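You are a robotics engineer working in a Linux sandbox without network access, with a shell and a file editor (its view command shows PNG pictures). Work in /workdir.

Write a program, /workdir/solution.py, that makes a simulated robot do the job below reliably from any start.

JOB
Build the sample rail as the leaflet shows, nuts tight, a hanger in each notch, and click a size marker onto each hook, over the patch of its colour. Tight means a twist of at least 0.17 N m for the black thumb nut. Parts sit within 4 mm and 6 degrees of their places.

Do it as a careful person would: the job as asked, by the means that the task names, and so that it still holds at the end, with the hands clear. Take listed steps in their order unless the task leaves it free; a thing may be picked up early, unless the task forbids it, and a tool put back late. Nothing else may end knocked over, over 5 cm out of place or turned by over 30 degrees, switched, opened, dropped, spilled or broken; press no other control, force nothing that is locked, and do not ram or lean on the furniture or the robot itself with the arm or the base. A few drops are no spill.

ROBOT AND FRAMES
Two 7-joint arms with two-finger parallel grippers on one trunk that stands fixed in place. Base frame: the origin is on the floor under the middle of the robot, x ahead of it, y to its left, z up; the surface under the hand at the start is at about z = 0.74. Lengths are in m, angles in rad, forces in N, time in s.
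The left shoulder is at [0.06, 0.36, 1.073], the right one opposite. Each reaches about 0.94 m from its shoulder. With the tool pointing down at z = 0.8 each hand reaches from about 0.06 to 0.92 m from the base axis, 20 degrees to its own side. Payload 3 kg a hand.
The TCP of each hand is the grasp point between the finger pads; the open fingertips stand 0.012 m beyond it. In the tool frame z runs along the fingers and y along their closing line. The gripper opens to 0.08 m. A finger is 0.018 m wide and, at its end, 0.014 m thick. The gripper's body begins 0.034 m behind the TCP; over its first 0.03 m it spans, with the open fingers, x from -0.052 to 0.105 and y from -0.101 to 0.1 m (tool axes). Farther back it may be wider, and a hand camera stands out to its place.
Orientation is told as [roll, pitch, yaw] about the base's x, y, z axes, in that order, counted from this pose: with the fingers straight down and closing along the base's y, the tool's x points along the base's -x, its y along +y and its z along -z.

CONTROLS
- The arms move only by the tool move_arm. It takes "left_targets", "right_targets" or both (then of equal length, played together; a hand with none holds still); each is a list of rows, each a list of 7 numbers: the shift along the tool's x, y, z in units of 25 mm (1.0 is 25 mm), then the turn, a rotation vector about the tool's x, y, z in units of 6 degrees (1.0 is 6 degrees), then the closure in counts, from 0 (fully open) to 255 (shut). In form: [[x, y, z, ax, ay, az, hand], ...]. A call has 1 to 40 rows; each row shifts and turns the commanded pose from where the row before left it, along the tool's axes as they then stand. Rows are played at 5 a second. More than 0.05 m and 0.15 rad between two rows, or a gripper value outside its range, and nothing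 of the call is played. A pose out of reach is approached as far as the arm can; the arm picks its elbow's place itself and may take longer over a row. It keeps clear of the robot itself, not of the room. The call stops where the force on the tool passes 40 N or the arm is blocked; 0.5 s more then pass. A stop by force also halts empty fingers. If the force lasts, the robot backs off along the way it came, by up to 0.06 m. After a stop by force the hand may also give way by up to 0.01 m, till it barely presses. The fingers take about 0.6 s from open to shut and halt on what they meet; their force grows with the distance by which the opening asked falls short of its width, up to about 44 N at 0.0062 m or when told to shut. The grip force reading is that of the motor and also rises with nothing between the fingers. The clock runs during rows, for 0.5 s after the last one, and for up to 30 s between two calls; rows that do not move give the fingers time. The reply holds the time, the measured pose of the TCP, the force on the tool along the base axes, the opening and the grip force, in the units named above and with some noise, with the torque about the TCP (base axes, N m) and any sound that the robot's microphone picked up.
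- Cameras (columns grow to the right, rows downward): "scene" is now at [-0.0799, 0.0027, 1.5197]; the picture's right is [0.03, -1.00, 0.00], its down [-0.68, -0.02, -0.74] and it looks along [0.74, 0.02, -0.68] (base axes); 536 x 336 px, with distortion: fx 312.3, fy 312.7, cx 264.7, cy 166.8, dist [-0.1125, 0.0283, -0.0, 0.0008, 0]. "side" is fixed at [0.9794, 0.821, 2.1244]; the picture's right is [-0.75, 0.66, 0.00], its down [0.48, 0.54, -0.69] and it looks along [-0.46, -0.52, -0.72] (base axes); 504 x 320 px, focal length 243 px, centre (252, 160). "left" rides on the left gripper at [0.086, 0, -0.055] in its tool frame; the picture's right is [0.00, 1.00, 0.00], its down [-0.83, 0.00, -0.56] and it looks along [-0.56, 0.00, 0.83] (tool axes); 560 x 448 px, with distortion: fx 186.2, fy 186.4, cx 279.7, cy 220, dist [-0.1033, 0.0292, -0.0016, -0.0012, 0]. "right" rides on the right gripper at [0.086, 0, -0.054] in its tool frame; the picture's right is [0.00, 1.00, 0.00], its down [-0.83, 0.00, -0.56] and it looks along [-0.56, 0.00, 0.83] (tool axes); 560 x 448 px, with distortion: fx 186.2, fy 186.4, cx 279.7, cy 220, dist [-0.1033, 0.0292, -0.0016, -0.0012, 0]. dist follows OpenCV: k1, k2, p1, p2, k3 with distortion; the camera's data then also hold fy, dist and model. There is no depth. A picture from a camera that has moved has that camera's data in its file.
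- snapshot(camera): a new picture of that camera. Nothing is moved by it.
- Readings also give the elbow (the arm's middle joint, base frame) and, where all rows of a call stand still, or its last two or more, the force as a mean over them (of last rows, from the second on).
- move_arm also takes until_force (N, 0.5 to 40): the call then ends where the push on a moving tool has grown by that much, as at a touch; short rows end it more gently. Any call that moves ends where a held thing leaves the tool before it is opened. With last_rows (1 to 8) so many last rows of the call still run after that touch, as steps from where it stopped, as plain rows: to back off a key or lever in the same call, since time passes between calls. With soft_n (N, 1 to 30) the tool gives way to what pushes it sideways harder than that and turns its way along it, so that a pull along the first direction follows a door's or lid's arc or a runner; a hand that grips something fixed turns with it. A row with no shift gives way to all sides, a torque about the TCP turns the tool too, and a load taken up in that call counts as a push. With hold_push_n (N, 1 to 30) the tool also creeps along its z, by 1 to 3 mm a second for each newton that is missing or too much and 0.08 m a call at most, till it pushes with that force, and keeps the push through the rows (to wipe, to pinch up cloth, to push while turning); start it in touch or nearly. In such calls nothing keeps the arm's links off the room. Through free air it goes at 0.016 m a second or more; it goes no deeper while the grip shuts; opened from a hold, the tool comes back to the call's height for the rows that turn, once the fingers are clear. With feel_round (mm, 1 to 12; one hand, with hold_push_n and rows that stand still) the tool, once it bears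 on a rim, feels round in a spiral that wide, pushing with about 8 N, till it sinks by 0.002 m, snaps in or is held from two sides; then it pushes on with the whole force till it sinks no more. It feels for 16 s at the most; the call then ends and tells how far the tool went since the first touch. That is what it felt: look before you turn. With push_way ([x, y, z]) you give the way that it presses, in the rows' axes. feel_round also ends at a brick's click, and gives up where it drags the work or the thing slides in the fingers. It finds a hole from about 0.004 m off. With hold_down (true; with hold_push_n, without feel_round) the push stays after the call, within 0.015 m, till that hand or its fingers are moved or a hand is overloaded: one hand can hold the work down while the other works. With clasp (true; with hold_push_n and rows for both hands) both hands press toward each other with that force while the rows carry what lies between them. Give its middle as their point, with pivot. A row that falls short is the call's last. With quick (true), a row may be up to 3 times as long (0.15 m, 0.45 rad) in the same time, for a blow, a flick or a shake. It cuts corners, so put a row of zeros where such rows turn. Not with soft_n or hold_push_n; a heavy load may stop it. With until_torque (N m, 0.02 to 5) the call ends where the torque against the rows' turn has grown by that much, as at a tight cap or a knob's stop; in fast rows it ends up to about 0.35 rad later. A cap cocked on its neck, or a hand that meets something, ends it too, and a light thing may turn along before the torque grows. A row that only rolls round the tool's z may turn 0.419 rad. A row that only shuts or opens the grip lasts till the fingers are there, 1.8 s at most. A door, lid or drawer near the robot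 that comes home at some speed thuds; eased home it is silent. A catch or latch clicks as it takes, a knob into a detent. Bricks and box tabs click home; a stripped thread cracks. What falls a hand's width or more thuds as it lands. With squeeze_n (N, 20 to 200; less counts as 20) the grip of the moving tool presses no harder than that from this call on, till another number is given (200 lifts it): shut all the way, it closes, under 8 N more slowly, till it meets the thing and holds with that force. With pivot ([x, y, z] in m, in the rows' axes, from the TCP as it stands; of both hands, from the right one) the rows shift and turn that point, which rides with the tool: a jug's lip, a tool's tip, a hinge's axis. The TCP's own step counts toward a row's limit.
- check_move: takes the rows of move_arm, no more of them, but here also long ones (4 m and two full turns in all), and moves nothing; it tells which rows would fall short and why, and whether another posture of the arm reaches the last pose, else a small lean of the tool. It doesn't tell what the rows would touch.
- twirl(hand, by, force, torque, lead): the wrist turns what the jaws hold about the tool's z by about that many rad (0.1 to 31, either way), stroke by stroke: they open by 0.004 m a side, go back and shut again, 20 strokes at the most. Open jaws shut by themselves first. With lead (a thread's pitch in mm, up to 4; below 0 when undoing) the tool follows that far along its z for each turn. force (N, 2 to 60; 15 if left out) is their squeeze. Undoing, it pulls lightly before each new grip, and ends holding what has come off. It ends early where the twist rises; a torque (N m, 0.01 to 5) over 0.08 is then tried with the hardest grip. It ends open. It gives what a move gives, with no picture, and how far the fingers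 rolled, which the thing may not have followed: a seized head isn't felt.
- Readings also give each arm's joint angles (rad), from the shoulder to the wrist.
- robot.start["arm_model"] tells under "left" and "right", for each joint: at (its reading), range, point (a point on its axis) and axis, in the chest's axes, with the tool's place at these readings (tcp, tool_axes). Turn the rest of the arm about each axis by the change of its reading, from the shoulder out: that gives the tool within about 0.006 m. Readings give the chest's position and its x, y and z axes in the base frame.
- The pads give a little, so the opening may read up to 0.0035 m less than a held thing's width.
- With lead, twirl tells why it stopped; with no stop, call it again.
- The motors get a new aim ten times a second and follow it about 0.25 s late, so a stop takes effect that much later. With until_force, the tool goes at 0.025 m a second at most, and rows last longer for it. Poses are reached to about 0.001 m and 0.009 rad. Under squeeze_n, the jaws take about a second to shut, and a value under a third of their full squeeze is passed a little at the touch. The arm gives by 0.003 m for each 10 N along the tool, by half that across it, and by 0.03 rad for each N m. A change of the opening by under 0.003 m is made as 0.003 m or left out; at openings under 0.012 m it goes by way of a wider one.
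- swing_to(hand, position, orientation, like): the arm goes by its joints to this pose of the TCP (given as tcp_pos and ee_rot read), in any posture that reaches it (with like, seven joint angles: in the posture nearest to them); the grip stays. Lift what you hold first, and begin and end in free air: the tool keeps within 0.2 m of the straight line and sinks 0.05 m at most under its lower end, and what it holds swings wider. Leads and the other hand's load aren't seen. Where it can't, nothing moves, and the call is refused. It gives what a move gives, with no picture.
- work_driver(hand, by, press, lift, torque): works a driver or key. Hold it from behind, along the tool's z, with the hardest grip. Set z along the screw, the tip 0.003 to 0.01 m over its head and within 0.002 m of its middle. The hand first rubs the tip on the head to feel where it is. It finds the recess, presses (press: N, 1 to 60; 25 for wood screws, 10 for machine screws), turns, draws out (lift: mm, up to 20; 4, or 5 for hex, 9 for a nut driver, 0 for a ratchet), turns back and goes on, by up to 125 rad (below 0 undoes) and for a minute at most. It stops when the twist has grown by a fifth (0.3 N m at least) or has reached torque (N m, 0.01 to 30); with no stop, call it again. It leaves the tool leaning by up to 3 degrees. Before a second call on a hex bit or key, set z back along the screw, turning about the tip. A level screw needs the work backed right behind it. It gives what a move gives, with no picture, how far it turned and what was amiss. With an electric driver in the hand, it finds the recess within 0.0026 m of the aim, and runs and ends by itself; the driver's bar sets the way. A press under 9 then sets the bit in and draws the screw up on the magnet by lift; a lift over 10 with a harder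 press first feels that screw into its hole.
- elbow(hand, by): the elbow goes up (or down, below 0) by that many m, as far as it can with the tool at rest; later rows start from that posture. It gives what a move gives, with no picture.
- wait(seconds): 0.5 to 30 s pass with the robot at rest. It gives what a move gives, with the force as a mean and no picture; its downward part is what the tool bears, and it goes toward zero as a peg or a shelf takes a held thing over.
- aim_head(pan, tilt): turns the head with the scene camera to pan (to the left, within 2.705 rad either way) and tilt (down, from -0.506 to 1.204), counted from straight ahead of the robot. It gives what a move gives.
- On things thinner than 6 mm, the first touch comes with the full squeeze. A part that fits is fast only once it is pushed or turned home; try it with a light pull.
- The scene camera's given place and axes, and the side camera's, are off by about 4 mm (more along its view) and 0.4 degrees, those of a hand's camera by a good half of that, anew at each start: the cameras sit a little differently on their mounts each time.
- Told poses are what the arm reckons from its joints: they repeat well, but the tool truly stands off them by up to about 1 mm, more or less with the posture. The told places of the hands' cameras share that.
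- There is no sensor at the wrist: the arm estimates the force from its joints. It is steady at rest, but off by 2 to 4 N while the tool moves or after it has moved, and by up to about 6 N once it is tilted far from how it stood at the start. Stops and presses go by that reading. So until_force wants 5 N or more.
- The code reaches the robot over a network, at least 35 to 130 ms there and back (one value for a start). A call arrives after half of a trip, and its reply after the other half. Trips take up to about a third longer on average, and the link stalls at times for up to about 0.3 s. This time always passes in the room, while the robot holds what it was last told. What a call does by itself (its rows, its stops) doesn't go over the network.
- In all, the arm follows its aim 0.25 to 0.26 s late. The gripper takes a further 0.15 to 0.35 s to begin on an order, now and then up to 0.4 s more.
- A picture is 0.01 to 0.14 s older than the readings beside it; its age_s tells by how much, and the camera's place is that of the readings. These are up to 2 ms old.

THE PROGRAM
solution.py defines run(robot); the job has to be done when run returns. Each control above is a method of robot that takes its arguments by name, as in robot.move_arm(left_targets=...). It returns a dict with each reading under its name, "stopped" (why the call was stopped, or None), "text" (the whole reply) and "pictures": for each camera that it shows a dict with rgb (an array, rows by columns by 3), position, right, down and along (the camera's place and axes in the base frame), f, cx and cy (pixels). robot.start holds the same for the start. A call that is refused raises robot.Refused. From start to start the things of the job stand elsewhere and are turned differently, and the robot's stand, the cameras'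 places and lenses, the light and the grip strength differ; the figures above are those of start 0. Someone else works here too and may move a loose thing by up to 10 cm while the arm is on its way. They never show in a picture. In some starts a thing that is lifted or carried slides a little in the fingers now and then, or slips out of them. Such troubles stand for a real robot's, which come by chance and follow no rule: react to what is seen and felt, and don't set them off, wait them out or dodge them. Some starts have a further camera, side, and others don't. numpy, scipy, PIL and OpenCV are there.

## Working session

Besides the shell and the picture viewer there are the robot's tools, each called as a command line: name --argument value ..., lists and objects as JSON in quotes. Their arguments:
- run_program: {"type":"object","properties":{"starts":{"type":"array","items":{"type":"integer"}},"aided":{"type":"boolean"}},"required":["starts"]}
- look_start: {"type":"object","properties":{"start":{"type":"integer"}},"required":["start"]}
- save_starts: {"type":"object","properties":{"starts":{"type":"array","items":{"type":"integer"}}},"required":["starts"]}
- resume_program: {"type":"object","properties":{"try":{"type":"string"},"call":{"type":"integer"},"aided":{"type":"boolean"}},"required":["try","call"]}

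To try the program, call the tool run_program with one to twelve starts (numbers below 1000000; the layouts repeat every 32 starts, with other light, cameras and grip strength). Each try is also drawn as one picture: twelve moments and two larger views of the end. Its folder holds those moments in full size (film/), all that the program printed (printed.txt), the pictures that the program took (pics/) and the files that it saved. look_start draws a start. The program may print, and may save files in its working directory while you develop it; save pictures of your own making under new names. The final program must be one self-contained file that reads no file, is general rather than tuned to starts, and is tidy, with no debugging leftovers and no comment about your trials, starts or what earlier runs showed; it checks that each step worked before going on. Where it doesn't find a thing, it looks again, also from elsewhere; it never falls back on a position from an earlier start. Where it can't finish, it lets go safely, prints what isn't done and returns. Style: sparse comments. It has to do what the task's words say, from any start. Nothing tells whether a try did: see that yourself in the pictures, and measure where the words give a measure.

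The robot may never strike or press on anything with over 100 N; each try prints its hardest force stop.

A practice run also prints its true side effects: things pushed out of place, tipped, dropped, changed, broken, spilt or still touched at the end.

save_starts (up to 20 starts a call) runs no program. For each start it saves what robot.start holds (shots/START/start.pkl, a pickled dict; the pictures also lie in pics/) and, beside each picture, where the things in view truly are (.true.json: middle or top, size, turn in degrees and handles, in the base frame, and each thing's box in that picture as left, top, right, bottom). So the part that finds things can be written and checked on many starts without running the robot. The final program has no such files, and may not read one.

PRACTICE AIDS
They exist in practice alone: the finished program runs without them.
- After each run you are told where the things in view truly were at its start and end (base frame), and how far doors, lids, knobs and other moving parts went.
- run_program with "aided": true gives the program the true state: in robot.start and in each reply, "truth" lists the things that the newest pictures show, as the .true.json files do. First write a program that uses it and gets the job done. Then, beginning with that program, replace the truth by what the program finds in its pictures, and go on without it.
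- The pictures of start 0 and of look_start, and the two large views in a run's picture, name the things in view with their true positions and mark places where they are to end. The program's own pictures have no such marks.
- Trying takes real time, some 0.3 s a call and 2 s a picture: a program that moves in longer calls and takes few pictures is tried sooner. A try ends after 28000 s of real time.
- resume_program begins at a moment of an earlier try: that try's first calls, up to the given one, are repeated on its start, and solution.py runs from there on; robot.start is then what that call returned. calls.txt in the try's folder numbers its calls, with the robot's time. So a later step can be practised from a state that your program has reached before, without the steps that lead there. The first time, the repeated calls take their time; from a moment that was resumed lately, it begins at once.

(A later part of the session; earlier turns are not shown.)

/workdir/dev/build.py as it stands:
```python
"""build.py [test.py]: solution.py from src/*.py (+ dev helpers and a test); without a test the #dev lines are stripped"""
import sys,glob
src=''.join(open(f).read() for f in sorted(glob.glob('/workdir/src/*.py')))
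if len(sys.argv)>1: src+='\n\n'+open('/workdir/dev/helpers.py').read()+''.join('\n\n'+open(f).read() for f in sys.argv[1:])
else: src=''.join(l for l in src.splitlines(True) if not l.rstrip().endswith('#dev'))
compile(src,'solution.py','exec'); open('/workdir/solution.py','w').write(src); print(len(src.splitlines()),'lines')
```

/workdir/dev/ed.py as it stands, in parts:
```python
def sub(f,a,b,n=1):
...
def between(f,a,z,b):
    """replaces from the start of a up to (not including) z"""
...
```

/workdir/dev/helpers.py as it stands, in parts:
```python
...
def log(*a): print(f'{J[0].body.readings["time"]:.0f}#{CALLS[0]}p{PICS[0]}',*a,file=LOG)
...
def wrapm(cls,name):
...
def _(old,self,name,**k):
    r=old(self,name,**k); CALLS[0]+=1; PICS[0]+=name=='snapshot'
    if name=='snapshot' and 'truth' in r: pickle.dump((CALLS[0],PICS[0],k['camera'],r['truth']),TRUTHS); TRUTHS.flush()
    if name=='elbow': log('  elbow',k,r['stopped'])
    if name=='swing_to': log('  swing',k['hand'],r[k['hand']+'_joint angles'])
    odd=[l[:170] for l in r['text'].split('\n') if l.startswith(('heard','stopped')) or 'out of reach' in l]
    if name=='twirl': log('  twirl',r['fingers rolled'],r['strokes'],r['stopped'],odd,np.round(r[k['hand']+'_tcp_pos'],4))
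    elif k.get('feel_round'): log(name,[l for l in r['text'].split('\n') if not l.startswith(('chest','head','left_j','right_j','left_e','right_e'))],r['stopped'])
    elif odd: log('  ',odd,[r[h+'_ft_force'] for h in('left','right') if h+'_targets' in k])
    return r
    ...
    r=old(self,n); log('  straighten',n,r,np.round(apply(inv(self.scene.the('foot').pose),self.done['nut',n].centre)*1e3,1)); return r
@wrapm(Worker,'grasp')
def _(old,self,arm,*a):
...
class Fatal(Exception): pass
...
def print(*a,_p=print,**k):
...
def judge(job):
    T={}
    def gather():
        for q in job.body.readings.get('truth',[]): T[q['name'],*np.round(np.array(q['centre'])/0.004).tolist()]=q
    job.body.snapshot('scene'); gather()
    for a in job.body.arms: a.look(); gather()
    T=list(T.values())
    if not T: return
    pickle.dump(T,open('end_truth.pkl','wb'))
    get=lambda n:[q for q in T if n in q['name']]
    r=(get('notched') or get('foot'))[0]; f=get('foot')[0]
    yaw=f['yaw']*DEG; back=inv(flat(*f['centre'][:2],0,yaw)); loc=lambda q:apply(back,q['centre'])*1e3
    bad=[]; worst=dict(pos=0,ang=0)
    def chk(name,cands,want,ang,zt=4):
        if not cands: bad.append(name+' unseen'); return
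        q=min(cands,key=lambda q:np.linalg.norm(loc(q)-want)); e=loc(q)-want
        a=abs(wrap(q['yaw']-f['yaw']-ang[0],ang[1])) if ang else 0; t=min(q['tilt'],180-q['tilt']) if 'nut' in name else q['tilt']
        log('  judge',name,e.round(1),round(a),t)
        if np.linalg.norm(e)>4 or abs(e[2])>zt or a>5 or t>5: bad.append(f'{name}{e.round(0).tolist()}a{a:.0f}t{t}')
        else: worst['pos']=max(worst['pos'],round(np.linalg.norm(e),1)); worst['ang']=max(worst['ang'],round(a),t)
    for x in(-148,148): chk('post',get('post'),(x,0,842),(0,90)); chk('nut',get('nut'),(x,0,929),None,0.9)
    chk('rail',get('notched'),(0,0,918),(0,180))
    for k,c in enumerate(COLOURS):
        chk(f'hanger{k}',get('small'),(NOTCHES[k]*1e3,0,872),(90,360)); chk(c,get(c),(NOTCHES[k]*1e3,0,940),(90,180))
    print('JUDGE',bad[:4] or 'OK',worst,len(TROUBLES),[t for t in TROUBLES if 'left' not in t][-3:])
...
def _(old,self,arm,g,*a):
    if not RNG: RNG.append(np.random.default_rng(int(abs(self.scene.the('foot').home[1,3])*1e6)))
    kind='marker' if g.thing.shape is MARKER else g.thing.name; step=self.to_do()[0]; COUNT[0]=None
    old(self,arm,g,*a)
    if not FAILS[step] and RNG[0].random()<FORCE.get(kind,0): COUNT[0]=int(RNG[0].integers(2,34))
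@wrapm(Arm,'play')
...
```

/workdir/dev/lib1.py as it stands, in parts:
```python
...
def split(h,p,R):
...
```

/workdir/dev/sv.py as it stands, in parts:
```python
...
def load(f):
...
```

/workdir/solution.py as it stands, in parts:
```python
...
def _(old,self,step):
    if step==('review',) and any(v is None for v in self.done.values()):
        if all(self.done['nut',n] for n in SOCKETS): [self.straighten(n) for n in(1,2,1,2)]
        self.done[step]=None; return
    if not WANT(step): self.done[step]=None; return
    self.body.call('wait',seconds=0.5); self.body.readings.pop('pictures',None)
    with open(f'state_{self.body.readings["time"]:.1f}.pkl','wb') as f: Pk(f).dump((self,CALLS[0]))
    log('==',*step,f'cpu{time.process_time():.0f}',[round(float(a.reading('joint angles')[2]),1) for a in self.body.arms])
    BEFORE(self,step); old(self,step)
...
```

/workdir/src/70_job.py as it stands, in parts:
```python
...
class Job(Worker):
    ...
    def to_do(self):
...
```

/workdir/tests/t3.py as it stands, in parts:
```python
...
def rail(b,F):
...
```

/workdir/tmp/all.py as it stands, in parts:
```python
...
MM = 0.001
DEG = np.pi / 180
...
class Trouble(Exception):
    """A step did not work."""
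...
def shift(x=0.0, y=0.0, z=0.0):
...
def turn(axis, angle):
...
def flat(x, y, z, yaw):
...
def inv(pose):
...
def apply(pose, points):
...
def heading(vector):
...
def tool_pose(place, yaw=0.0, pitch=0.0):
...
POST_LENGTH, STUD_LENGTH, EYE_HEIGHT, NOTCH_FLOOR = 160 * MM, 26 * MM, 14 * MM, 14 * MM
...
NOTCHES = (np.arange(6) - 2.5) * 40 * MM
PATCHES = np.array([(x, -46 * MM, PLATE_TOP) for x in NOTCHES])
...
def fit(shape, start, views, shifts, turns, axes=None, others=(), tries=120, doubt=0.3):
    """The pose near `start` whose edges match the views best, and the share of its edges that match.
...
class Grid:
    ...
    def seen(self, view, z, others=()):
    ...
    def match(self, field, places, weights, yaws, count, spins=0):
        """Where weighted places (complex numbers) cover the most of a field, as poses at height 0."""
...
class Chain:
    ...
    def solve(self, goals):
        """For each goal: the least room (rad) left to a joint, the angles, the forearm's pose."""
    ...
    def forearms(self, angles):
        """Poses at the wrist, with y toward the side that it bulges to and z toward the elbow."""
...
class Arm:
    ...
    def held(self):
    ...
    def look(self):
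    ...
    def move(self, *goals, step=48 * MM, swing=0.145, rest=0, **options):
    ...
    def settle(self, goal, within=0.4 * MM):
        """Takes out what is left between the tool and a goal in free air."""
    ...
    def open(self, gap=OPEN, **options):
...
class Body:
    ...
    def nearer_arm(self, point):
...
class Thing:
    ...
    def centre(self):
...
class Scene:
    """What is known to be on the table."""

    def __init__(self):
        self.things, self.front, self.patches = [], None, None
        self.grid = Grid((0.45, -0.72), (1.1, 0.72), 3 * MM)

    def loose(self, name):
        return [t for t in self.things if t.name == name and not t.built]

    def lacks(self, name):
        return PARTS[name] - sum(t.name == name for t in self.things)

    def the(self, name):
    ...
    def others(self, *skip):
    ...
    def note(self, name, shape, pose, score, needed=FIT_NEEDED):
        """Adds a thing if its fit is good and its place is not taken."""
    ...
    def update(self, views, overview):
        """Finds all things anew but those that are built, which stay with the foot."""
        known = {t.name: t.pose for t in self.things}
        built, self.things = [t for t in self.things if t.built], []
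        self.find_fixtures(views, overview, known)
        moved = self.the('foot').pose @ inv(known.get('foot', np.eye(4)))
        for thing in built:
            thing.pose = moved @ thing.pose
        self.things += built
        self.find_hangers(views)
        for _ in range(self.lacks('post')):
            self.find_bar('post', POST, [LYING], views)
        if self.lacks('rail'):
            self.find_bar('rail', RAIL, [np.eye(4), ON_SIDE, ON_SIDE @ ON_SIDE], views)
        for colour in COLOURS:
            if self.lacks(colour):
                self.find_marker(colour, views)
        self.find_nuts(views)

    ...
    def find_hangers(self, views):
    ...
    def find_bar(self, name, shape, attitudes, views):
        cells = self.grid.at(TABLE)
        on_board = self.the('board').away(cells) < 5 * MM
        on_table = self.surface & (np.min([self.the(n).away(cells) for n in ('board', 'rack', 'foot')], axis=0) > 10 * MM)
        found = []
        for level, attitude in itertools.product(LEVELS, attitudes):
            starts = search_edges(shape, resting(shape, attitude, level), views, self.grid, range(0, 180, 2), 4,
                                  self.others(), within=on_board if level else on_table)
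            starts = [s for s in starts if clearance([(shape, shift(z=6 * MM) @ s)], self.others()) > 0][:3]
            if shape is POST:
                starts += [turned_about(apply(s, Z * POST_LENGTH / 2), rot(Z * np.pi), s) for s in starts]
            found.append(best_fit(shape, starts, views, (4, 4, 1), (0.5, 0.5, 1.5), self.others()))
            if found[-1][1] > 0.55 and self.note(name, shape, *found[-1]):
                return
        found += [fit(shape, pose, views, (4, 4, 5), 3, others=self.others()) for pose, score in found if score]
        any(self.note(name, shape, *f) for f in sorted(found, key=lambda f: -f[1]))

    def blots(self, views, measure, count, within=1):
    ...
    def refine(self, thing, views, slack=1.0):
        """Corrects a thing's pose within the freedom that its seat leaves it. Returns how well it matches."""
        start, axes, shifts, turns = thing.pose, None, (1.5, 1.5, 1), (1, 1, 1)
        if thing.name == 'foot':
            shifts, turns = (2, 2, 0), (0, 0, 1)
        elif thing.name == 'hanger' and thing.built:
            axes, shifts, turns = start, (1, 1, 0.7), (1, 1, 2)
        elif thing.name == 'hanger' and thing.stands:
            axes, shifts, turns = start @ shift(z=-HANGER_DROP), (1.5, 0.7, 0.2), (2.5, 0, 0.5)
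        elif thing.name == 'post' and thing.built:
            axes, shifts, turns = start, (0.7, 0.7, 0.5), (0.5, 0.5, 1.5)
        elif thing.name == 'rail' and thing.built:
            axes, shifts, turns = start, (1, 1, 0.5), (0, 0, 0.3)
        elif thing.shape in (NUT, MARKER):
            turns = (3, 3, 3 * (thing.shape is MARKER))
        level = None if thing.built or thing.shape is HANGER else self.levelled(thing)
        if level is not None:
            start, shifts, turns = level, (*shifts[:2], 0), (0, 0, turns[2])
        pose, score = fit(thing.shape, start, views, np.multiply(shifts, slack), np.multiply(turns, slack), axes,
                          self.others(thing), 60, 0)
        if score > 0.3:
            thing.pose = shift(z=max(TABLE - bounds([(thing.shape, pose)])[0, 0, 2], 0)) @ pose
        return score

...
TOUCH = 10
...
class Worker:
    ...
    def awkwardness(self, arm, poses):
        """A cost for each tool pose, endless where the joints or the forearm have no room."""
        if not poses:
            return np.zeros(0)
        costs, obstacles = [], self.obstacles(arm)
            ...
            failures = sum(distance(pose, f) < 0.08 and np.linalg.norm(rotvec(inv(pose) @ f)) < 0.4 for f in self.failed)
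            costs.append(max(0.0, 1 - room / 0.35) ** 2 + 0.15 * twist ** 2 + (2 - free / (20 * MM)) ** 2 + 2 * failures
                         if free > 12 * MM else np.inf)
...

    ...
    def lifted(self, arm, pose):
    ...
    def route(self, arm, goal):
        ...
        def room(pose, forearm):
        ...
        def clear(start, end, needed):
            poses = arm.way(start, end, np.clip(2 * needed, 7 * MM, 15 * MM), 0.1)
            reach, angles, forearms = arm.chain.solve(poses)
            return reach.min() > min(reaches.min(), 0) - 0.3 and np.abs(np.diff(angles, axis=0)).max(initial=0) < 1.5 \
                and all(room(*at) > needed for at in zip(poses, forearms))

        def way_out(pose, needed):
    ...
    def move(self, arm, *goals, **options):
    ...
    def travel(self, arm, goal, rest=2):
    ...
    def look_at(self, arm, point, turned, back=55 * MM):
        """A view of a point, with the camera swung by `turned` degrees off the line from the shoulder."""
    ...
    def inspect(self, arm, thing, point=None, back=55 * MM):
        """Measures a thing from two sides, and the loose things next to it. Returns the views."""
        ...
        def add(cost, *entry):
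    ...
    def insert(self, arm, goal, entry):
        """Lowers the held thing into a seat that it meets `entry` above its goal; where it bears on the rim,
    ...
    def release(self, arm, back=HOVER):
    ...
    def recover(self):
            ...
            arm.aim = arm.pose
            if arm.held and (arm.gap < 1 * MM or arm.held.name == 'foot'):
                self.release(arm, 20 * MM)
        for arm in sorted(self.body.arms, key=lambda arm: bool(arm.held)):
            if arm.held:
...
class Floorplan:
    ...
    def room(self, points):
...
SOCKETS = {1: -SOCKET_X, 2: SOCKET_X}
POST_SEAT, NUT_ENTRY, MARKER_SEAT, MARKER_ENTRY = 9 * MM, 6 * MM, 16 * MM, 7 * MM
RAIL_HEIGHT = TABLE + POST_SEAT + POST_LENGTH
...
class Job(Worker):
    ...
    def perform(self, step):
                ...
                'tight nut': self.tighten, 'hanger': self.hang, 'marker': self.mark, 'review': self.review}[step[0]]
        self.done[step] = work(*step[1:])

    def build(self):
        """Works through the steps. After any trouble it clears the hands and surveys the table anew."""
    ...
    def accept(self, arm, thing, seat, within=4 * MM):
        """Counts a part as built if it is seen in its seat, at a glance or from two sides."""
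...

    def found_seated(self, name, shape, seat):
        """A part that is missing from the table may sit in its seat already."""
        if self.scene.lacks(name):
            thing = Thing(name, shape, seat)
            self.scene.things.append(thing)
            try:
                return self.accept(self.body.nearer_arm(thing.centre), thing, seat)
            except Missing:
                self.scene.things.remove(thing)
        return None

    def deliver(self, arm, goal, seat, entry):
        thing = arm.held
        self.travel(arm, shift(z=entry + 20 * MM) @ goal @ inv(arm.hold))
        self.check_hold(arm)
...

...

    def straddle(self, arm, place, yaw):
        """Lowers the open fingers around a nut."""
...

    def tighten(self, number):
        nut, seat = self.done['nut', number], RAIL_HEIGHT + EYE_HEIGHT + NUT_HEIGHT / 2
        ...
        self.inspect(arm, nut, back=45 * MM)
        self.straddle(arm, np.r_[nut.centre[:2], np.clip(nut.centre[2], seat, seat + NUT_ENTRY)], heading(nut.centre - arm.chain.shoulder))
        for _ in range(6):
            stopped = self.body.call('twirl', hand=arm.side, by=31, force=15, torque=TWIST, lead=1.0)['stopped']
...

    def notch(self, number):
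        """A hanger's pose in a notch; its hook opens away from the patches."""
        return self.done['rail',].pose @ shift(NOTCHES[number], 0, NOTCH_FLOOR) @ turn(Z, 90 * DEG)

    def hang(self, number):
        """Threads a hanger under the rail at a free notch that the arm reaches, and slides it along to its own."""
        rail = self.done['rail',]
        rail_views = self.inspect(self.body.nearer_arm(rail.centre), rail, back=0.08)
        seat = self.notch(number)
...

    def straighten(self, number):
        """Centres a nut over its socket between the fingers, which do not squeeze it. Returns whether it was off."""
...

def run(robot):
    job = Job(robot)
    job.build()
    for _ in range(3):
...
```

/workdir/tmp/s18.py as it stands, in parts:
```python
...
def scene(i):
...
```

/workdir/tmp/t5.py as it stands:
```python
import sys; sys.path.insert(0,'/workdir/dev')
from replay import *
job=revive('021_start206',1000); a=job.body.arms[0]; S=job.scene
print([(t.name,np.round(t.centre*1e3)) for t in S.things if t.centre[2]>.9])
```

```bash
cd /workdir && cp -r src tmp/src_bak_021 && cat > tmp/e1.py <<'EOF'
import sys; sys.path.insert(0,'/workdir/dev')
from ed import *
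# 1 route
sub('h',"""            reach, angles, forearms = arm.chain.solve(poses)
            return reach.min() > min(reaches.min(), 0) - 0.3 and np.abs(np.diff(angles, axis=0)).max(initial=0) < 1.5 \\
                and all(room(*at) > needed for at in zip(poses, forearms))
""","""            reach, angles, forearms = arm.chain.solve([start, *poses])
            return reach.min() > min(reaches.min(), 0) - 0.3 and np.abs(np.diff(angles, axis=0)).max() < 1.5 \\
                and all(room(*at) > needed for at in zip(poses, forearms[1:]))
""")
sub('h',"costs.append(max(0.0, 1 - room / 0.35) ** 2 + 0.15","costs.append(3 * max(0.0, 1 - room / 0.35) ** 2 + 0.15")
# 2 expected seat
sub('s','''    """What is known to be on the table."""

    def __init__(self):
        self.things, self.front, self.patches = [], None, None
''','''    """What is known to be on the table. `expected` is the part that is being built, as it is to sit."""

    def __init__(self):
        self.things, self.front, self.patches, self.expected = [], None, None, None
''')
sub('s','''        self.things += built
        self.find_hangers(views)
''','''        self.things += built
        if part := self.expected:
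            pose, score = fit(part.shape, moved @ part.pose, views, 2, 1, others=self.others())
            if score > 0.5:
                self.things.append(Thing(part.name, part.shape, pose))
        self.find_hangers(views)
''')
sub('s','''        found += [fit(shape, pose, views, (4, 4, 5), 3, others=self.others()) for pose, score in found if score]
        any(self.note(name, shape, *f) for f in sorted(found, key=lambda f: -f[1]))
''','''        leaning = [fit(shape, pose, views, (4, 4, 5), 3, others=self.others()) for pose, score in found if score]
        found += [(pose, score - 0.1) for pose, score in leaning]
        any(self.note(name, shape, *f) for f in sorted(found, key=lambda f: -f[1]))
''')
sub('j','''        self.done[step] = work(*step[1:])
''','''        self.done[step] = work(*step[1:])
        self.scene.expected = None
''')
between('j','    def found_seated(','    def deliver(','''    def found_seated(self, name, shape, seat):
        """A part that was lost may sit in its seat already."""
        self.scene.expected = Thing(name, shape, seat)
        near = [t for t in self.scene.loose(name) if np.linalg.norm(t.centre - self.scene.expected.centre) < 10 * MM]
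        if near or self.scene.lacks(name):
            thing = Thing(name, shape, seat)
            self.scene.things = [t for t in self.scene.things if t not in near] + [thing]
            try:
                return self.accept(self.body.nearer_arm(thing.centre), thing, seat)
            except Missing:
                self.scene.things = self.scene.things[:-1] + near
        return None

''')
# 3 heights
sub('s',"axes, shifts, turns = start, (1, 1, 0.7), (1, 1, 2)","axes, shifts, turns = start, (1, 1, 0), (1, 1, 3)")
sub('j','''        return self.done['rail',].pose @ shift(NOTCHES[number], 0, NOTCH_FLOOR) @ turn(Z, 90 * DEG)
''','''        rail = self.done['rail',].pose
        return flat(*apply(rail, X * NOTCHES[number])[:2], RAIL_HEIGHT + NOTCH_FLOOR, heading(rail[:3, 1]))
''')
# 5 slipped things
sub('h','''            if arm.held and (arm.gap < 1 * MM or arm.held.name == 'foot'):
                self.release(arm, 20 * MM)
''','''            if arm.held and arm.held.name != 'foot' and arm.gap < 1 * MM:
                self.scene.things.remove(arm.held)
            if arm.held and (arm.held.name == 'foot' or arm.gap < 1 * MM):
                self.release(arm, 20 * MM)
''')
EOF
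python tmp/e1.py; grep -n "review" -A14 runs/021_start211/log.txt | cut -c1-200 | tail -60; cat dev/ev.py | head -40
```

```text
456-2518#1275p299   refit 2 s0.61  nut [651, 102, 928] err[-0.7, 0.1, -0.6] y0.0 t2.5 /y96 t0
457-2518#1275p299   refine 2 s0.69  foot [642, -46, 760] err[-0.8, -0.5, 0.5] y86.7 t0.0 /y87 t0
458-2518#1275p299   straighten 2 False [147.9  -0.5 188.4]
459-2525#1279p301   refine 1 s0.70  hanger [637, -145, 872] err[-0.8, -0.6, -0.4] y176.6 t0.5 /y177 t0
460-2525#1280p302   refine 1 s0.61 c0.9 yellow [639, -145, 939] err[0.8, -1.3, -1.4] y176.3 t0.1 /y-3 t0
461-2525#1281p303   refine 1 s0.75  hanger [640, -104, 872] err[-1.4, 1.0, -0.0] y176.2 t2.4 /y176 t0
462-2525#1282p304   refine 1 s0.65 c1.0 orange [641, -106, 939] err[-0.1, -0.7, -0.6] y175.1 t5.4 /y176 t0
463-2531#1286p306   refine 2 s0.64 c1.0 orange [641, -105, 939] err[-0.3, -0.5, -0.9] y174.7 t0.7 /y176 t0
464:2531#1286p306 !! review - the orange is not where it should be
465-2551#1300p311 survey 0.547 foot[642, -46, 760] leaf[1030, -115, 870] boar[757, -375, 748] rack[749, 264, 744] pegs[749, 264, 757]
466-2575#1313p317 survey 0.547 foot[642, -46, 760] leaf[1030, -115, 870] boar[757, -375, 748] rack[749, 264, 744] pegs[749, 264, 757]
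467-2590#1314p317 == marker 1 cpu369 [-0.1, 0.2]
468-2590#1315p318   refine 1 s0.61 c1.0 orange [640, -103, 938] err[-0.5, 1.9, -1.7] y176.6 t1.1 /y176 t0
469-2603#1324p318   press 31 [1.6 0.8 2.2] [ 0.5 -1.4  4. ] 
470:2607#1327p318 == review cpu369 [-0.1, 0.5]
471-2614#1331p320   refit 2 s0.60  nut [634, -194, 928] err[-0.4, -0.5, -0.6] y-0.0 t2.1 /y126 t0
472-2614#1331p320   refine 2 s0.64  foot [641, -46, 760] err[-1.7, -1.2, 0.5] y86.7 t0.0 /y87 t0
473-2614#1331p320   straighten 1 False [-147.6   -0.7  188.4]
474-2624#1336p322   refit 2 s0.61  nut [651, 102, 929] err[-0.6, 0.0, -0.4] y-0.0 t3.0 /y96 t0
475-2624#1336p322   refine 2 s0.67  foot [642, -46, 760] err[-0.7, -0.6, 0.5] y86.7 t0.0 /y87 t0
476-2624#1336p322   straighten 2 False [147.9  -0.5 188.6]
477-2631#1340p324   refine 1 s0.69  hanger [637, -145, 872] err[-0.7, -0.8, -0.5] y176.6 t0.5 /y177 t0
478-2631#1341p325   refine 1 s0.64 c0.9 yellow [639, -145, 938] err[1.0, -1.5, -1.6] y176.5 t0.2 /y-3 t0
479-2631#1342p326   refine 1 s0.80  hanger [640, -104, 872] err[-1.3, 1.3, -0.1] y176.2 t2.2 /y176 t0
480-2631#1343p327   refine 1 s0.67 c1.0 orange [641, -105, 939] err[-0.3, 0.0, -0.7] y175.4 t0.6 /y176 t0
481-2638#1347p329   refine 2 s0.65 c1.0 orange [641, -105, 939] err[-0.1, 0.4, -1.0] y175.0 t0.4 /y176 t0
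482:2638#1347p329 !! review - the orange is not where it should be
483-2660#1361p334 survey 0.547 foot[642, -46, 760] leaf[1030, -115, 870] boar[757, -375, 748] rack[749, 264, 744] pegs[749, 264, 757]
484-2687#1374p340 survey 0.547 foot[642, -46, 760] leaf[1030, -115, 870] boar[757, -375, 748] rack[749, 264, 744] pegs[749, 264, 757]
485-2701#1375p340 == marker 1 cpu395 [-0.0, 0.2]
486-2701#1376p341   refine 1 s0.60 c1.0 orange [640, -103, 938] err[-0.8, 2.2, -1.7] y176.5 t1.2 /y176 t0
487-2717#1386p341   press 31 [0.7 0.4 2.2] [0.9 1.2 1.2] 
488:2721#1389p341 == review cpu395 [-0.0, 0.5]
489-2728#1393p343   refit 2 s0.57  nut [633, -194, 929] err[-0.7, -0.8, -0.3] y-0.0 t3.1 /y126 t0
490-2728#1393p343   refine 2 s0.63  foot [642, -46, 760] err[-1.5, -1.2, 0.5] y86.6 t0.0 /y87 t0
491-2728#1393p343   straighten 1 False [-147.8   -0.4  188.7]
492-2738#1398p345   refit 2 s0.59  nut [651, 102, 928] err[-0.6, 0.0, -0.9] y-0.0 t2.6 /y96 t0
493-2738#1398p345   refine 2 s0.66  foot [642, -45, 760] err[-1.4, -0.4, 0.5] y86.7 t0.0 /y87 t0
494-2738#1398p345   straighten 2 False [147.8  -1.3 188.1]
495-2744#1402p347   refine 1 s0.68  hanger [637, -145, 872] err[-0.6, -0.7, -0.4] y176.6 t0.4 /y177 t0
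496-2744#1403p348   refine 1 s0.65 c0.9 yellow [639, -145, 938] err[0.9, -1.4, -1.5] y176.5 t0.1 /y-3 t0
497-2744#1404p349   refine 1 s0.83  hanger [639, -103, 872] err[-1.6, 1.0, -0.2] y176.2 t2.1 /y176 t0
498-2744#1405p350   refine 1 s0.67 c1.0 orange [641, -104, 939] err[-0.2, -0.1, -0.7] y175.6 t0.9 /y176 t0
499-2750#1409p352   refine 2 s0.64 c1.0 orange [641, -104, 939] err[-0.3, 0.2, -0.8] y175.3 t0.5 /y176 t0
500:2750#1409p352 !! review - the orange is not where it should be
501:2750#1409p352 !! SKIP review
502-2772#1423p357 survey 0.547 foot[642, -45, 760] leaf[1030, -115, 870] boar[757, -375, 748] rack[749, 264, 744] pegs[749, 264, 757]
503-2798#1436p363 survey 0.547 foot[642, -45, 760] leaf[1030, -115, 870] boar[757, -375, 748] rack[749, 264, 744] pegs[749, 264, 757]
504-2813#1437p363 == marker 1 cpu423 [0.0, 0.2]
505-2813#1438p364   refine 1 s0.61 c1.0 orange [640, -102, 939] err[-0.7, 1.8, -1.3] y177.1 t1.2 /y176 t0
506-2829#1449p364   press 31 [1.8 0.7 2. ] [0.4 0.7 1.7] 
507-2837#1454p364 end cpu423
508-2837#1457p367   judge post [-0.3  1.2  0. ] 2 0
509-2837#1457p367   judge nut [-0.3  1.2  0. ] 0 0
510-2837#1457p367   judge post [-0.7 -1.3  0. ] 2 0
511-2837#1457p367   judge nut [-0.7 -1.3  0. ] 0 0
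512-2837#1457p367   judge rail [ 1.1 -0.9  0. ] 0 0
513-2837#1457p367   judge hanger0 [ 0.9 -0.2  0. ] 0 0
514-2837#1457p367   judge yellow [ 0.9 -0.2  0. ] 0 0
515-2837#1457p367   judge hanger1 [ 2. -1.  0.] 1 0
"""in-hand pictures of a batch with true poses"""
from rv import *
SH=dict(post=POST,rail=RAIL,nut=NUT,hanger=HANGER); KEY=dict(rail='notched',hanger='small')
def truths(run):
    f=open(f'/workdir/runs/{run}/truths.pkl','rb'); T={}
    try:
        while True: c,p,cam,t=pickle.load(f); T[p]=(cam,t)
    except EOFError: return T
def pics(run): return [None]+sorted(names(run,1,99999),key=lambda n:int(n.split('_')[0]))
def holds(prefix,kinds):
    for d in sorted(glob.glob(f'/workdir/runs/{prefix}*')):
        run=d.split('/')[-1]; job=state(run); T=truths(run)
        for l in open(d+'/log.txt'):
            m=re.search(r'#\d+p(\d+)\s+hold gap([\d.]+) .*? (\w+) (\[.*?\]) err',l)
            if not m: continue
            kind=m[3] if m[3] in SH else 'marker'; c=int(m[1]); cam,t=T[c]
            if kind not in kinds: continue
            q=min((q for q in t if KEY.get(m[3],m[3]) in q['name']),key=lambda q:np.linalg.norm(np.array(q['centre'])*1e3-eval(m[4])))
            if q['tilt']>1 or q['centre'][2]<.83: continue
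            v=view(job,run,pics(run)[c],float(m[2])*MM); sh=SH.get(kind,MARKER); y=heading(v.tool[:3,1]); y+=np.round(wrap(q['yaw']*DEG-y)/(np.pi/2))*np.pi/2
            yield run,c,kind,sh,v,flat(*q['centre'],y)@frame(-sh.middle)
def refits(prefix,kinds,low=True):
    for d in sorted(glob.glob(f'/workdir/runs/{prefix}*')):
        run=d.split('/')[-1]; job=state(run); T=truths(run); P=pics(run); last=None
        for l in open(d+'/log.txt'):
            m=re.search(r'#\d+p(\d+)\s+refit (\d) s.*? (\w+) (\[.*?\]) err',l)
            if not m or m[1]==last: continue
            last=m[1]; kind=m[3] if m[3] in SH or m[3]=='foot' else 'marker'; c=int(m[1]); cam,t=T[c]
            if kind not in kinds or low!=(eval(m[4])[2]<800): continue
            q=min((q for q in t if KEY.get(m[3],m[3]) in q['name']),key=lambda q:np.linalg.norm(np.array(q['centre'])*1e3-eval(m[4])))
            yield run,c,m[3],[view(job,run,P[k]) for k in range(c-int(m[2])+1,c+1)],q,l
```

```bash
cd /workdir && grep -h -E "(refine|refit).* hanger \[[0-9]+, -?[0-9]+, 8[67][0-9]\]" runs/0{19,20,21}*/log.txt | python -c "
import sys,re,collections,numpy as np
C=collections.Counter(); E=[]
for l in sys.stdin:
    m=re.search(r'(ref\w+ \d).*err(\[.*?\]) y(\S+) t(\S+) /y(\S+) t(\S+)',l)
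    if m: C[m[6]]+=1; E.append((*eval(m[2]),(float(m[3])-float(m[5])+90)%180-90,float(m[4])))
print(C); E=np.array(E); print(len(E),np.percentile(E,[1,10,50,90,99],axis=0).round(1))
"; grep -h "judge hanger" runs/0{20,21}*/log.txt | awk '{print $(NF-1),$NF}' | sort | uniq -c;  grep -h "judge hanger" runs/0{20,21}*/log.txt | python -c "
import sys,re,numpy as np
E=np.array([[float(x) for x in re.search(r'\[(.*?)\]',l)[1].split()] for l in sys.stdin]); E=E[np.abs(E).max(1)<15]; print(len(E),np.percentile(E,[0,5,50,95,100],axis=0).round(1))"
```

```text
Counter({'0': 416, '1': 49, '2': 1})
466 [[-7.7 -1.3 -2.5 -0.6  0. ]
 [-0.8 -0.7 -1.5 -0.4  0.1]
 [ 0.3  0.  -0.4  0.   0.4]
 [ 1.3  1.   0.9  0.4  1. ]
 [ 4.1 39.2  2.1  0.7  2.4]]
     70 0 0
     15 0 1
     30 1 0
      3 1 1
      6 167 0
      6 173 0
      6 176 15
      6 177 0
      2 9 0
106 [[-1.2 -4.5  0. ]
 [-0.8 -3.3  0. ]
 [ 1.  -1.   0. ]
 [ 3.   1.   1. ]
 [ 3.3  2.   1. ]]
```

```bash
cd /workdir && for d in runs/0{20,21}*; do python - $d <<'EOF'
import sys,re
L=[l for l in open(sys.argv[1]+'/log.txt') if ' judge ' in l]
if L: print(sys.argv[1][-3:],' '.join(l.split('judge')[1].split()[0][:1]+','.join(re.search(r'\[(.*?)\]',l)[1].split()[:2]) for l in L if re.search('post|rail|hanger',l)))
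EOF
done
```

```text
160 p0.6,-0.7 p0.4,0.6 r-198.4,-56.3 h313.4,-87.1 h273.4,-87.1 h233.4,-87.1 h193.4,-87.1 h153.4,-87.1 h113.4,-87.1
162 p-0.2,0.8 p0.2,0.2 r0.,0. h-0.2,-0.8 h-1.1,-0.8 h-0.,0. h-0.9,1. h0.1,0.9 h-0.8,0.8
164 p-0.1,0.7 p-0.7,0.4 r0.2,1. h0.5,0.3 h1.1,0.2 h0.9,1.3 h1.4,0.3 h-38.6,0.3 h-78.6,0.3
165 p1.,-1. p-0.,0.9 r2.,-0.3 h1.5,-1.6 h2.1,-1. h0.6,-1. h1.4,0.7 h2.,1.3 h2.6,2.
170 p0.8,0.7 p0.2,-0.8 r1.,-0.1 h1.8,-0.9 h1.9,-1. h0.9,-1. h1.,-0.1 h-39.,-0.1 h-79.,-0.1
173 p0.5,-1.4 p-295.5,-1.4 r-233.1,-66.5 h343.7,-190.2 h303.7,-190.2 h263.7,-190.2 h223.7,-190.2 h183.7,-190.2 h143.7,-190.2
177 p-0.3,-1.3 p-0.6,-0.7 r0.2,-3. h-1.,-3.1 h1.1,-3.1 h-0.9,-1.5 h1.3,-3.5 h-0.7,-2.9 h-0.5,-3.1
180 p-0.4,-0.7 p-0.5,-0.5 r1.1,-0.9 h1.3,-1.8 h-0.4,-1.4 h-1.2,0. h2.3,-0.9 h2.6,-0.3 h-37.4,-0.3
182 p0.,-0.9 p0.1,1.9 r1.1,0.8 h1.5,-1.6 h2.1,-1. h2.7,-0.3 h3.3,0.4 h2.,1.3 h-38.,1.3
185 p-0.3,-1.3 p1.4,-0.6 r0.2,-3. h1.8,-0.9 h0.,-2.2 h2.1,-2.3 h1.2,-2.5 h0.3,-2.8 h1.5,-2.9
187 p0.5,-0.3 p-0.1,-1.8 r0.,-4.1 h-0.7,-2.7 h-0.6,-3.4 h0.6,-3.4 h-0.4,-3.9 h0.9,-3.8 h0.9,-4.5
190 p-0.,1.4 p0.,-0.4 r1.,0. h2.,1.3 h3.,1. h1.,0.7 h-0.,0.3 h1.,-0.9 h0.,-1.3
192 p-0.4,1. p0.4,-1. r0.8,-0.5 h40.1,-0.4 h0.1,-0.4 h0.,-1.3 h0.5,-1.4 h-0.3,-1.8 h0.2,-1.8
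193 p-0.1,0.2 p0.1,-0.2 r1.,-1. h0.9,-1.5 h-39.1,-1.5 h43.,-0.8 h3.,-0.8 h-37.,-0.8 h3.,-1.6
203 p0.9,0.1 p0.1,0.8 r2.,-0.1 h1.9,-0.6 h-38.1,-0.6 h3.,-0.4 h2.,-0.8 h3.,-0.2 h3.,-0.6
205 p-0.,0.4 p-1.,-0.4 r1.,-1. h1.,-0.7 h2.,-1. h-38.,-1. h1.,-0.6 h1.,-0.9 h2.1,-2.2
206 p-0.1,-0.2 p1.,1.2 r0.9,2. h276.5,16.2 h236.5,16.2 h196.5,16.2 h156.5,16.2 h116.5,16.2 h76.5,16.2
207 p-1.3,-0.1 p0.3,0.3 r0.,-0. h0.5,0.3 h1.,-0.8 h0.6,-0.6 h0.,-1.5 h0.7,-1.6 h0.3,-1.4
208 p0.3,-0.2 p-1.,-1. r0.,0. h0.5,-0.4 h1.5,-0.2 h0.6,-0.4 h0.6,-0.4 h0.6,-0.4 h0.7,-0.4
210 p-0.,0.6 p-0.,-1.6 r1.,-1. h41.,-1. h1.,-1. h3.,-1.7 h1.,-1.4 h-39.,-1.4 h2.,-0.8
211 p-0.3,1.2 p-0.7,-1.3 r1.1,-0.9 h0.9,-0.2 h2.,-1. h2.,-0.9 h1.1,-0.9 h3.2,-1.7 h2.2,-1.7
213 p-0.4,-0.7 p0.4,0.7 r-185.6,-101.8 h458.9,-67.7 h418.9,-67.7 h378.9,-67.7 h338.9,-67.7 h298.9,-67.7 h258.9,-67.7
215 p0.3,-1.4 p-0.3,1.4 r1.1,-0.9 h2.7,-2.2 h1.9,-2.1 h1.1,-2. h1.3,-1.8 h0.4,-0.7 h1.7,-1.4
216 p-0.2,-0.8 p0.3,-1.2 r0.1,-2. h1.,-2.2 h2.,-2. h2.1,-1.9 h1.1,-1.9 h1.2,-1.8 h2.3,-2.7
```

```bash
cd /workdir && cat > tmp/railoff.py <<'EOF'
import sys,glob,re,pickle,numpy as np
sys.path.insert(0,'/workdir/dev')
def truths(run):
    f=open(f'{run}/truths.pkl','rb'); T={}
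    try:
        while True: c,p,cam,t=pickle.load(f); T[p]=t
    except EOFError: return T
R={}
for d in sorted(glob.glob('/workdir/runs/02[01]*')):
    T=truths(d); marks=[(int(re.search(r'p(\d+)',l)[1]),l.split('==')[1].split('cpu')[0].strip()) for l in open(d+'/log.txt') if ' == ' in l]
    row=[]; seen=set(); foot=None
    for (p,step),(p2,_) in zip(marks,marks[1:]+[(max(T),'')]):
        if step in seen or not re.match('nut|tight|hanger|marker|review',step): continue
        seen.add(step)
        t=T.get(p+1) or []
        g=lambda n:[q for q in t if n in q['name']]
        if not g('notched') or not g('foot') or g('notched')[0]['centre'][2]<.9: continue
        f=g('foot')[0]; y=np.radians(f['yaw']); M=np.array([[np.cos(y),np.sin(y)],[-np.sin(y),np.cos(y)]])
        if f['yaw']<0: continue
        e=M@(np.array(g('notched')[0]['centre'][:2])-f['centre'][:2])*1e3
        R.setdefault(step,[]).append(e)
for k,v in R.items(): print(k,len(v),np.mean(v,0).round(2),np.std(v,0).round(2))
EOF
python tmp/railoff.py
```

```text
nut 1 20 [0.51 0.45] [0.78 0.48]
tight nut 1 20 [0.41 0.32] [0.65 0.5 ]
nut 2 20 [ 0.74 -0.38] [0.72 0.89]
tight nut 2 20 [ 0.79 -0.14] [0.75 0.7 ]
hanger 0 20 [0.78 0.03] [0.62 1.19]
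hanger 1 19 [ 0.79 -0.25] [0.63 0.81]
hanger 2 19 [ 0.74 -0.2 ] [0.55 0.86]
hanger 3 19 [ 0.74 -0.25] [0.55 0.81]
hanger 4 19 [ 0.73 -0.3 ] [0.56 0.76]
hanger 5 19 [ 0.68 -0.36] [0.58 0.77]
marker 0 17 [ 0.65 -0.25] [0.61 0.7 ]
marker 1 17 [ 0.65 -0.51] [0.62 0.8 ]
marker 2 17 [ 0.73 -0.52] [0.66 0.8 ]
marker 3 19 [ 0.72 -0.89] [0.67 1.16]
marker 4 15 [ 0.64 -1.31] [0.78 1.5 ]
marker 5 15 [ 0.68 -1.53] [0.71 1.31]
review 7 [ 0.43 -2.29] [0.42 1.35]
```

```bash
cd /workdir && cat > tmp/e2.py <<'EOF'
import sys; sys.path.insert(0,'/workdir/dev')
from ed import *
sub('s',"axes, shifts, turns = start, (1, 1, 0), (1, 1, 3)","axes, shifts, turns = start, (1, 1, 0), (0.4, 0.4, 3)")
between('j','    def notch(','    def hang(','''    def notch(self, number):
        """A hanger's pose in a notch, as nearly over its patch as the play allows. Its hook opens away from the patch."""
        rail = self.done['rail',].pose
        patch = apply(inv(rail) @ self.scene.the('foot').pose, PATCHES[number])
        along = np.clip(patch[0], NOTCHES[number] - 1 * MM, NOTCHES[number] + 1 * MM)
        return flat(*apply(rail, X * along)[:2], RAIL_HEIGHT + NOTCH_FLOOR, heading(rail[:3, 1]))

''')
between('j','    def straddle(','    def tighten(','''    def straddle(self, arm, place, yaw, opening):
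        """Lowers the open fingers around a small part."""
        tool = tool_pose(place + Z * 9 * MM, yaw)
        arm.open(opening)
        self.travel(arm, shift(z=30 * MM) @ tool)
        self.move(arm, tool, step=5 * MM, until_force=TOUCH)
        arm.settle(tool)

''')
sub('j',"""        self.straddle(arm, np.r_[nut.centre[:2], np.clip(nut.centre[2], seat, seat + NUT_ENTRY)], heading(nut.centre - arm.chain.shoulder))
""","""        place = np.r_[nut.centre[:2], np.clip(nut.centre[2], seat, seat + NUT_ENTRY)]
        self.straddle(arm, place, heading(place - arm.chain.shoulder), 38 * MM)
""")
between('j','    def straighten(','\n\ndef run(','''    def nudge(self, arm, place, yaw, opening, gap):
        """Centres and squares a part between the fingers, which do not squeeze it."""
        yaw = min(yaw, yaw + np.pi, key=lambda yaw: self.awkwardness(arm, [tool_pose(place, yaw)])[0])
        self.straddle(arm, place, yaw, opening)
        arm.open(gap)
        arm.open(opening)
        self.move(arm, self.lifted(arm, arm.aim), step=20 * MM)

    def straighten(self, number):
        """Centres a nut over its socket. Returns whether it was off."""
        foot, nut = self.scene.the('foot'), self.done['nut', number]
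        arm = self.body.nearer_arm(nut.centre)
        self.scene.refine(foot, self.inspect(arm, nut, back=45 * MM))
        along, across, height = apply(inv(foot.pose), nut.centre)
        if abs(across) < 1.3 * MM:
            return False
        self.nudge(arm, apply(foot.pose, (along, -np.sign(across) * MM, height)), heading(foot.pose[:3, 0]), 38 * MM, 26 * MM)
        return True

    def square(self, arm, number):
        """Looks whether a hanger and its marker sit as they should, and squares them in the notch if need be."""
        seat = self.notch(number)
        for allowance in (1, 1.4, 1.8, 2):
            self.look_at(arm, seat[:3, 3], 0)
            off = inv(seat) @ self.accept(arm, self.done['hanger', number], seat, 7 * MM).pose
            self.accept(arm, self.done['marker', number], seat @ shift(z=MARKER_SEAT), 7 * MM)
            if abs(off[1, 3]) < allowance * 1.7 * MM and abs(heading(off[:3, 0])) < allowance * 2.5 * DEG:
                return
            self.nudge(arm, apply(seat, Z * MARKER_SEAT), heading(seat[:3, 0]), 27 * MM, 16 * MM)
        raise Trouble('a hanger does not sit square')

    def review(self):
        """Sets the posts upright and checks all hangers and markers."""
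        for _ in range(3):
            if not sum(map(self.straighten, SOCKETS)):
                break
        rail = self.done['rail',]
        first, second = (self.done['nut', number].centre for number in SOCKETS)
        rail.pose = flat(*(first + second)[:2] / 2, RAIL_HEIGHT, heading(second - first))
        arm = self.body.nearer_arm(rail.centre)
        self.inspect(arm, rail, back=0.08)
        for number in range(6):
            self.square(arm, number)
''')
sub('d',"COUNT[0]=int(RNG[0].integers(2,34))","COUNT[0]=int(RNG[0].integers(1,24))")
sub('d',"@wrapm(Worker,'grasp')","""@wrapm(Job,'nudge')
def _(old,self,arm,p,y,o,g):
    log('  nudge',np.round(p*1e3,1),round(y/DEG),g); old(self,arm,p,y,o,g)
@wrapm(Worker,'grasp')""")
sub('d',"""    S=job.scene
""","""    S=job.scene; S.__dict__.setdefault('expected',None)
""")
# judge: gather more views
sub('d',"""    for a in job.body.arms: a.look(); gather()
""","""    for a in job.body.arms: a.look(); gather()
    for q in list(SEEN.values()):
        if not any(k[0]==q['name'] for k in T): T[q['name'],0]=q
""")
sub('d',"""    if name=='elbow':""","""    for q in r.get('truth',[]): SEEN[q['name']]=q
    if name=='elbow':""")
sub('d',"KEY=dict(","SEEN={}\nKEY=dict(")
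EOF
python tmp/e2.py; python dev/build.py tests/all.py; python dev/smoke.py 40 | tail -3; grep -n " == " runs/021_start203/log.txt | tail -8; cat dev/rv.py; python - <<'EOF'
import pickle
T=pickle.load(open('/workdir/runs/021_start207/end_truth.pkl','rb')); print([q['name'] for q in T])
EOF
```

```text
2217 lines
<run_path>.Trouble: move_arm was refused: enough


315:1803#794p170 == hanger 5 cpu262 [-0.9, -0.4]
331:1868#828p179 == hanger 5 cpu280 [-0.4, -0.3]
347:1927#861p188 == hanger 5 cpu298 [-0.4, -0.3]
359:1976#889p193 == marker 0 cpu301 [-0.4, -0.4]
389:2070#952p204 == marker 2 cpu311 [-0.4, 0.3]
417:2166#1015p215 == marker 3 cpu320 [-0.4, 0.3]
437:2221#1052p222 == marker 4 cpu325 [-0.4, 0.1]
456:2280#1089p229 == marker 5 cpu329 [-0.4, 0.1]
"""a run's saved state and pictures, offline"""
from sv import *
import __main__,builtins
class U(pickle.Unpickler):
    def persistent_load(s,k): return None if k=='robot' else globals()[k]
def state(run,t=None):
    fs=sorted(glob.glob(f'/workdir/runs/{run}/state_*.pkl'),key=lambda f:float(f.split('_')[-1][:-4]))
    f=fs[-1] if t is None else min(fs,key=lambda f:abs(float(f.split('_')[-1][:-4])-t))
    return U(open(f,'rb')).load()[0]
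def view(job,run,name,gap=0.08):
    p=load(f'/workdir/runs/{run}/pics/{name}.png'); side=name.split('_')[1]
    if side=='scene': return View(p)
    a=job.body.arms[side=='right']; v=View(p,a.mount); v.tool=v.told@inv(a.lens); v.blocks=gripper(v.tool,gap)[:-1]; return v
def names(run,a,b): return [f.split('/')[-1][:-4] for f in sorted(glob.glob(f'/workdir/runs/{run}/pics/*.png')) if a<=int(f.split('/')[-1].split('_')[0])<=b]
['rail foot', 'rail post', 'rail post', 'notched rail', 'small hanger', 'small hanger', 'small hanger', 'small hanger', 'small hanger', 'small hanger', 'black thumb nut', 'black thumb nut', 'yellow size marker', 'orange size marker', 'red size marker', 'purple size marker']
```

```bash
cd /workdir
cat > tmp/e3.py <<'EOF'
import sys; sys.path.insert(0,'/workdir/dev')
from ed import *
sub('d',"""        if all(self.done['nut',n] for n in SOCKETS): [self.straighten(n) for n in(1,2,1,2)]
""","""        if all(self.done['nut',n] for n in SOCKETS): [self.straighten(n) for n in(1,2,1,2)]
        r=self.done['rail',]; arm=self.body.nearer_arm(r.centre); self.inspect(arm,r,back=.08)
        [self.square(arm,n) for n in range(6) if self.done['marker',n]]
""")
EOF
python tmp/e3.py; python dev/build.py tests/all.py; grep -n "def square" -A12 solution.py | head -5; tail -32 runs/021_start203/log.txt | cut -c1-170; sed -n 1087,1091p runs/021_start203/calls.txt | cut -c1-150
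```

```text
2219 lines
127:def square(x, y, z, half_x, half_y):
128-    return [(x + i * half_x, y + j * half_y, z) for i, j in ((-1, -1), (1, -1), (1, 1), (-1, 1), (-1, -1))]
129-
130-
131-class Shape:
2358#1143p237   swing left [0.089, -0.45, -0.4, 2.473, -0.192, 1.093, -0.188]
2363#1145p238   refit 2 s0.56  nut [641, -162, 929] err[-0.2, -0.2, 0.1] y-0.1 t3.1 /y-37 t0
2363#1145p238   refine 2 s0.74  foot [635, -14, 760] err[-1.5, 1.1, 0.5] y92.0 t0.0 /y92 t0
2363#1145p238   straighten 1 False [-148.5   -1.   189.1]
2373#1151p240   refit 2 s0.68  nut [630, 134, 928] err[-0.2, 0.6, -0.9] y-0.0 t0.9 /y-104 t0
2373#1151p240   refine 2 s0.77  foot [636, -15, 760] err[0.1, 0.0, 0.5] y92.4 t0.0 /y92 t0
2373#1151p240   straighten 2 False [148.7  -0.  188.1]
2383#1156p242   refit 2 s0.55  nut [640, -162, 929] err[-0.5, -0.4, -0.0] y-0.2 t2.3 /y-37 t0
2383#1156p242   refine 2 s0.75  foot [635, -14, 760] err[-1.5, 1.0, 0.5] y92.0 t0.0 /y92 t0
2383#1156p242   straighten 1 False [-148.4   -0.7  189. ]
2387#1158p242   swing right [0.045, -0.442, -0.363, 2.473, -0.169, 1.091, -0.204]
2391#1161p243   swing right [0.047, -0.443, -0.363, 2.473, -0.169, 1.091, -0.202]
2394#1163p244   refit 2 s0.67  nut [630, 134, 928] err[-0.5, 0.6, -0.5] y-0.0 t1.6 /y-104 t0
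2394#1163p244   refine 2 s0.77  foot [636, -15, 760] err[-0.0, -0.1, 0.5] y92.4 t0.0 /y92 t0
2394#1163p244   straighten 2 False [1.489e+02 1.000e-01 1.885e+02]
2400#1166p244   swing right [0.047, -0.443, -0.363, 2.473, -0.169, 1.091, -0.202]
2401#1167p244 end cpu337
2401#1170p247   judge post [0.9 0.1 0. ] 0 0
2401#1170p247   judge nut [0.9 0.1 0. ] 0 0
2401#1170p247   judge post [0.1 0.8 0. ] 0 0
2401#1170p247   judge nut [0.1 0.8 0. ] 0 0
2401#1170p247   judge rail [ 2.  -0.1  0. ] 0 0
2401#1170p247   judge hanger0 [ 1.9 -0.6  0. ] 9 0
2401#1170p247   judge yellow [ 1.9 -0.6  0. ] 10 0
2401#1170p247   judge hanger1 [-38.1  -0.6   0. ] 9 0
2401#1170p247   judge orange [-396.   65. -184.] 19 90
2401#1170p247   judge hanger2 [ 3.  -0.4  0. ] 0 0
2401#1170p247   judge red [ 3.  -0.4  0. ] 0 0
2401#1170p247   judge hanger3 [ 2.  -0.8  0. ] 0 0
2401#1170p247   judge purple [ 2.  -0.8  0. ] 0 0
2401#1170p247   judge hanger4 [ 3.  -0.2  0. ] 0 0
2401#1170p247   judge hanger5 [ 3.  -0.6  0. ] 0 0
1087 2278.4 s move_arm
1088 2278.4 s snapshot
1089 2279.6 s wait
1090 2280.7 s swing_to
1091 2286.2 s move_arm
```

```bash
cd /workdir && sed -i 's/def square(self/def square_up(self/; s/self\.square(/self.square_up(/' src/70_job.py dev/helpers.py && cat > tests/force.py <<'EOF'
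FORCE.update(hanger=0.08,post=0.25,rail=0.35,nut=0.25,marker=0.1)
@wrapm(Job,'hook_on')
def _(old,self,arm,seat):
    n=self.to_do()[0][1]
    old(self,arm,seat@turn(Z,7*DEG*(n==1)))
EOF
python dev/build.py tests/force.py && python dev/smoke.py 40 | tail -2 && (timeout 560 python dev/dry.py 26 28 & timeout 560 python dev/dry.py 29 31; wait)
```

```text
2223 lines


29 left [] n 13 20 foot [0.67 0.04] 91 top 0.82 t1035 cpu71 []
26 left [] n 10 24 foot [0.66 0.  ] 92 top 0.82 t1092 cpu92 []
31 left [] n 3 25 foot [0.65 0.06] 87 top 0.82 t941 cpu72 []
28 left [] n 10 25 foot [ 0.64 -0.04] 84 top 0.82 t1131 cpu101 []
```

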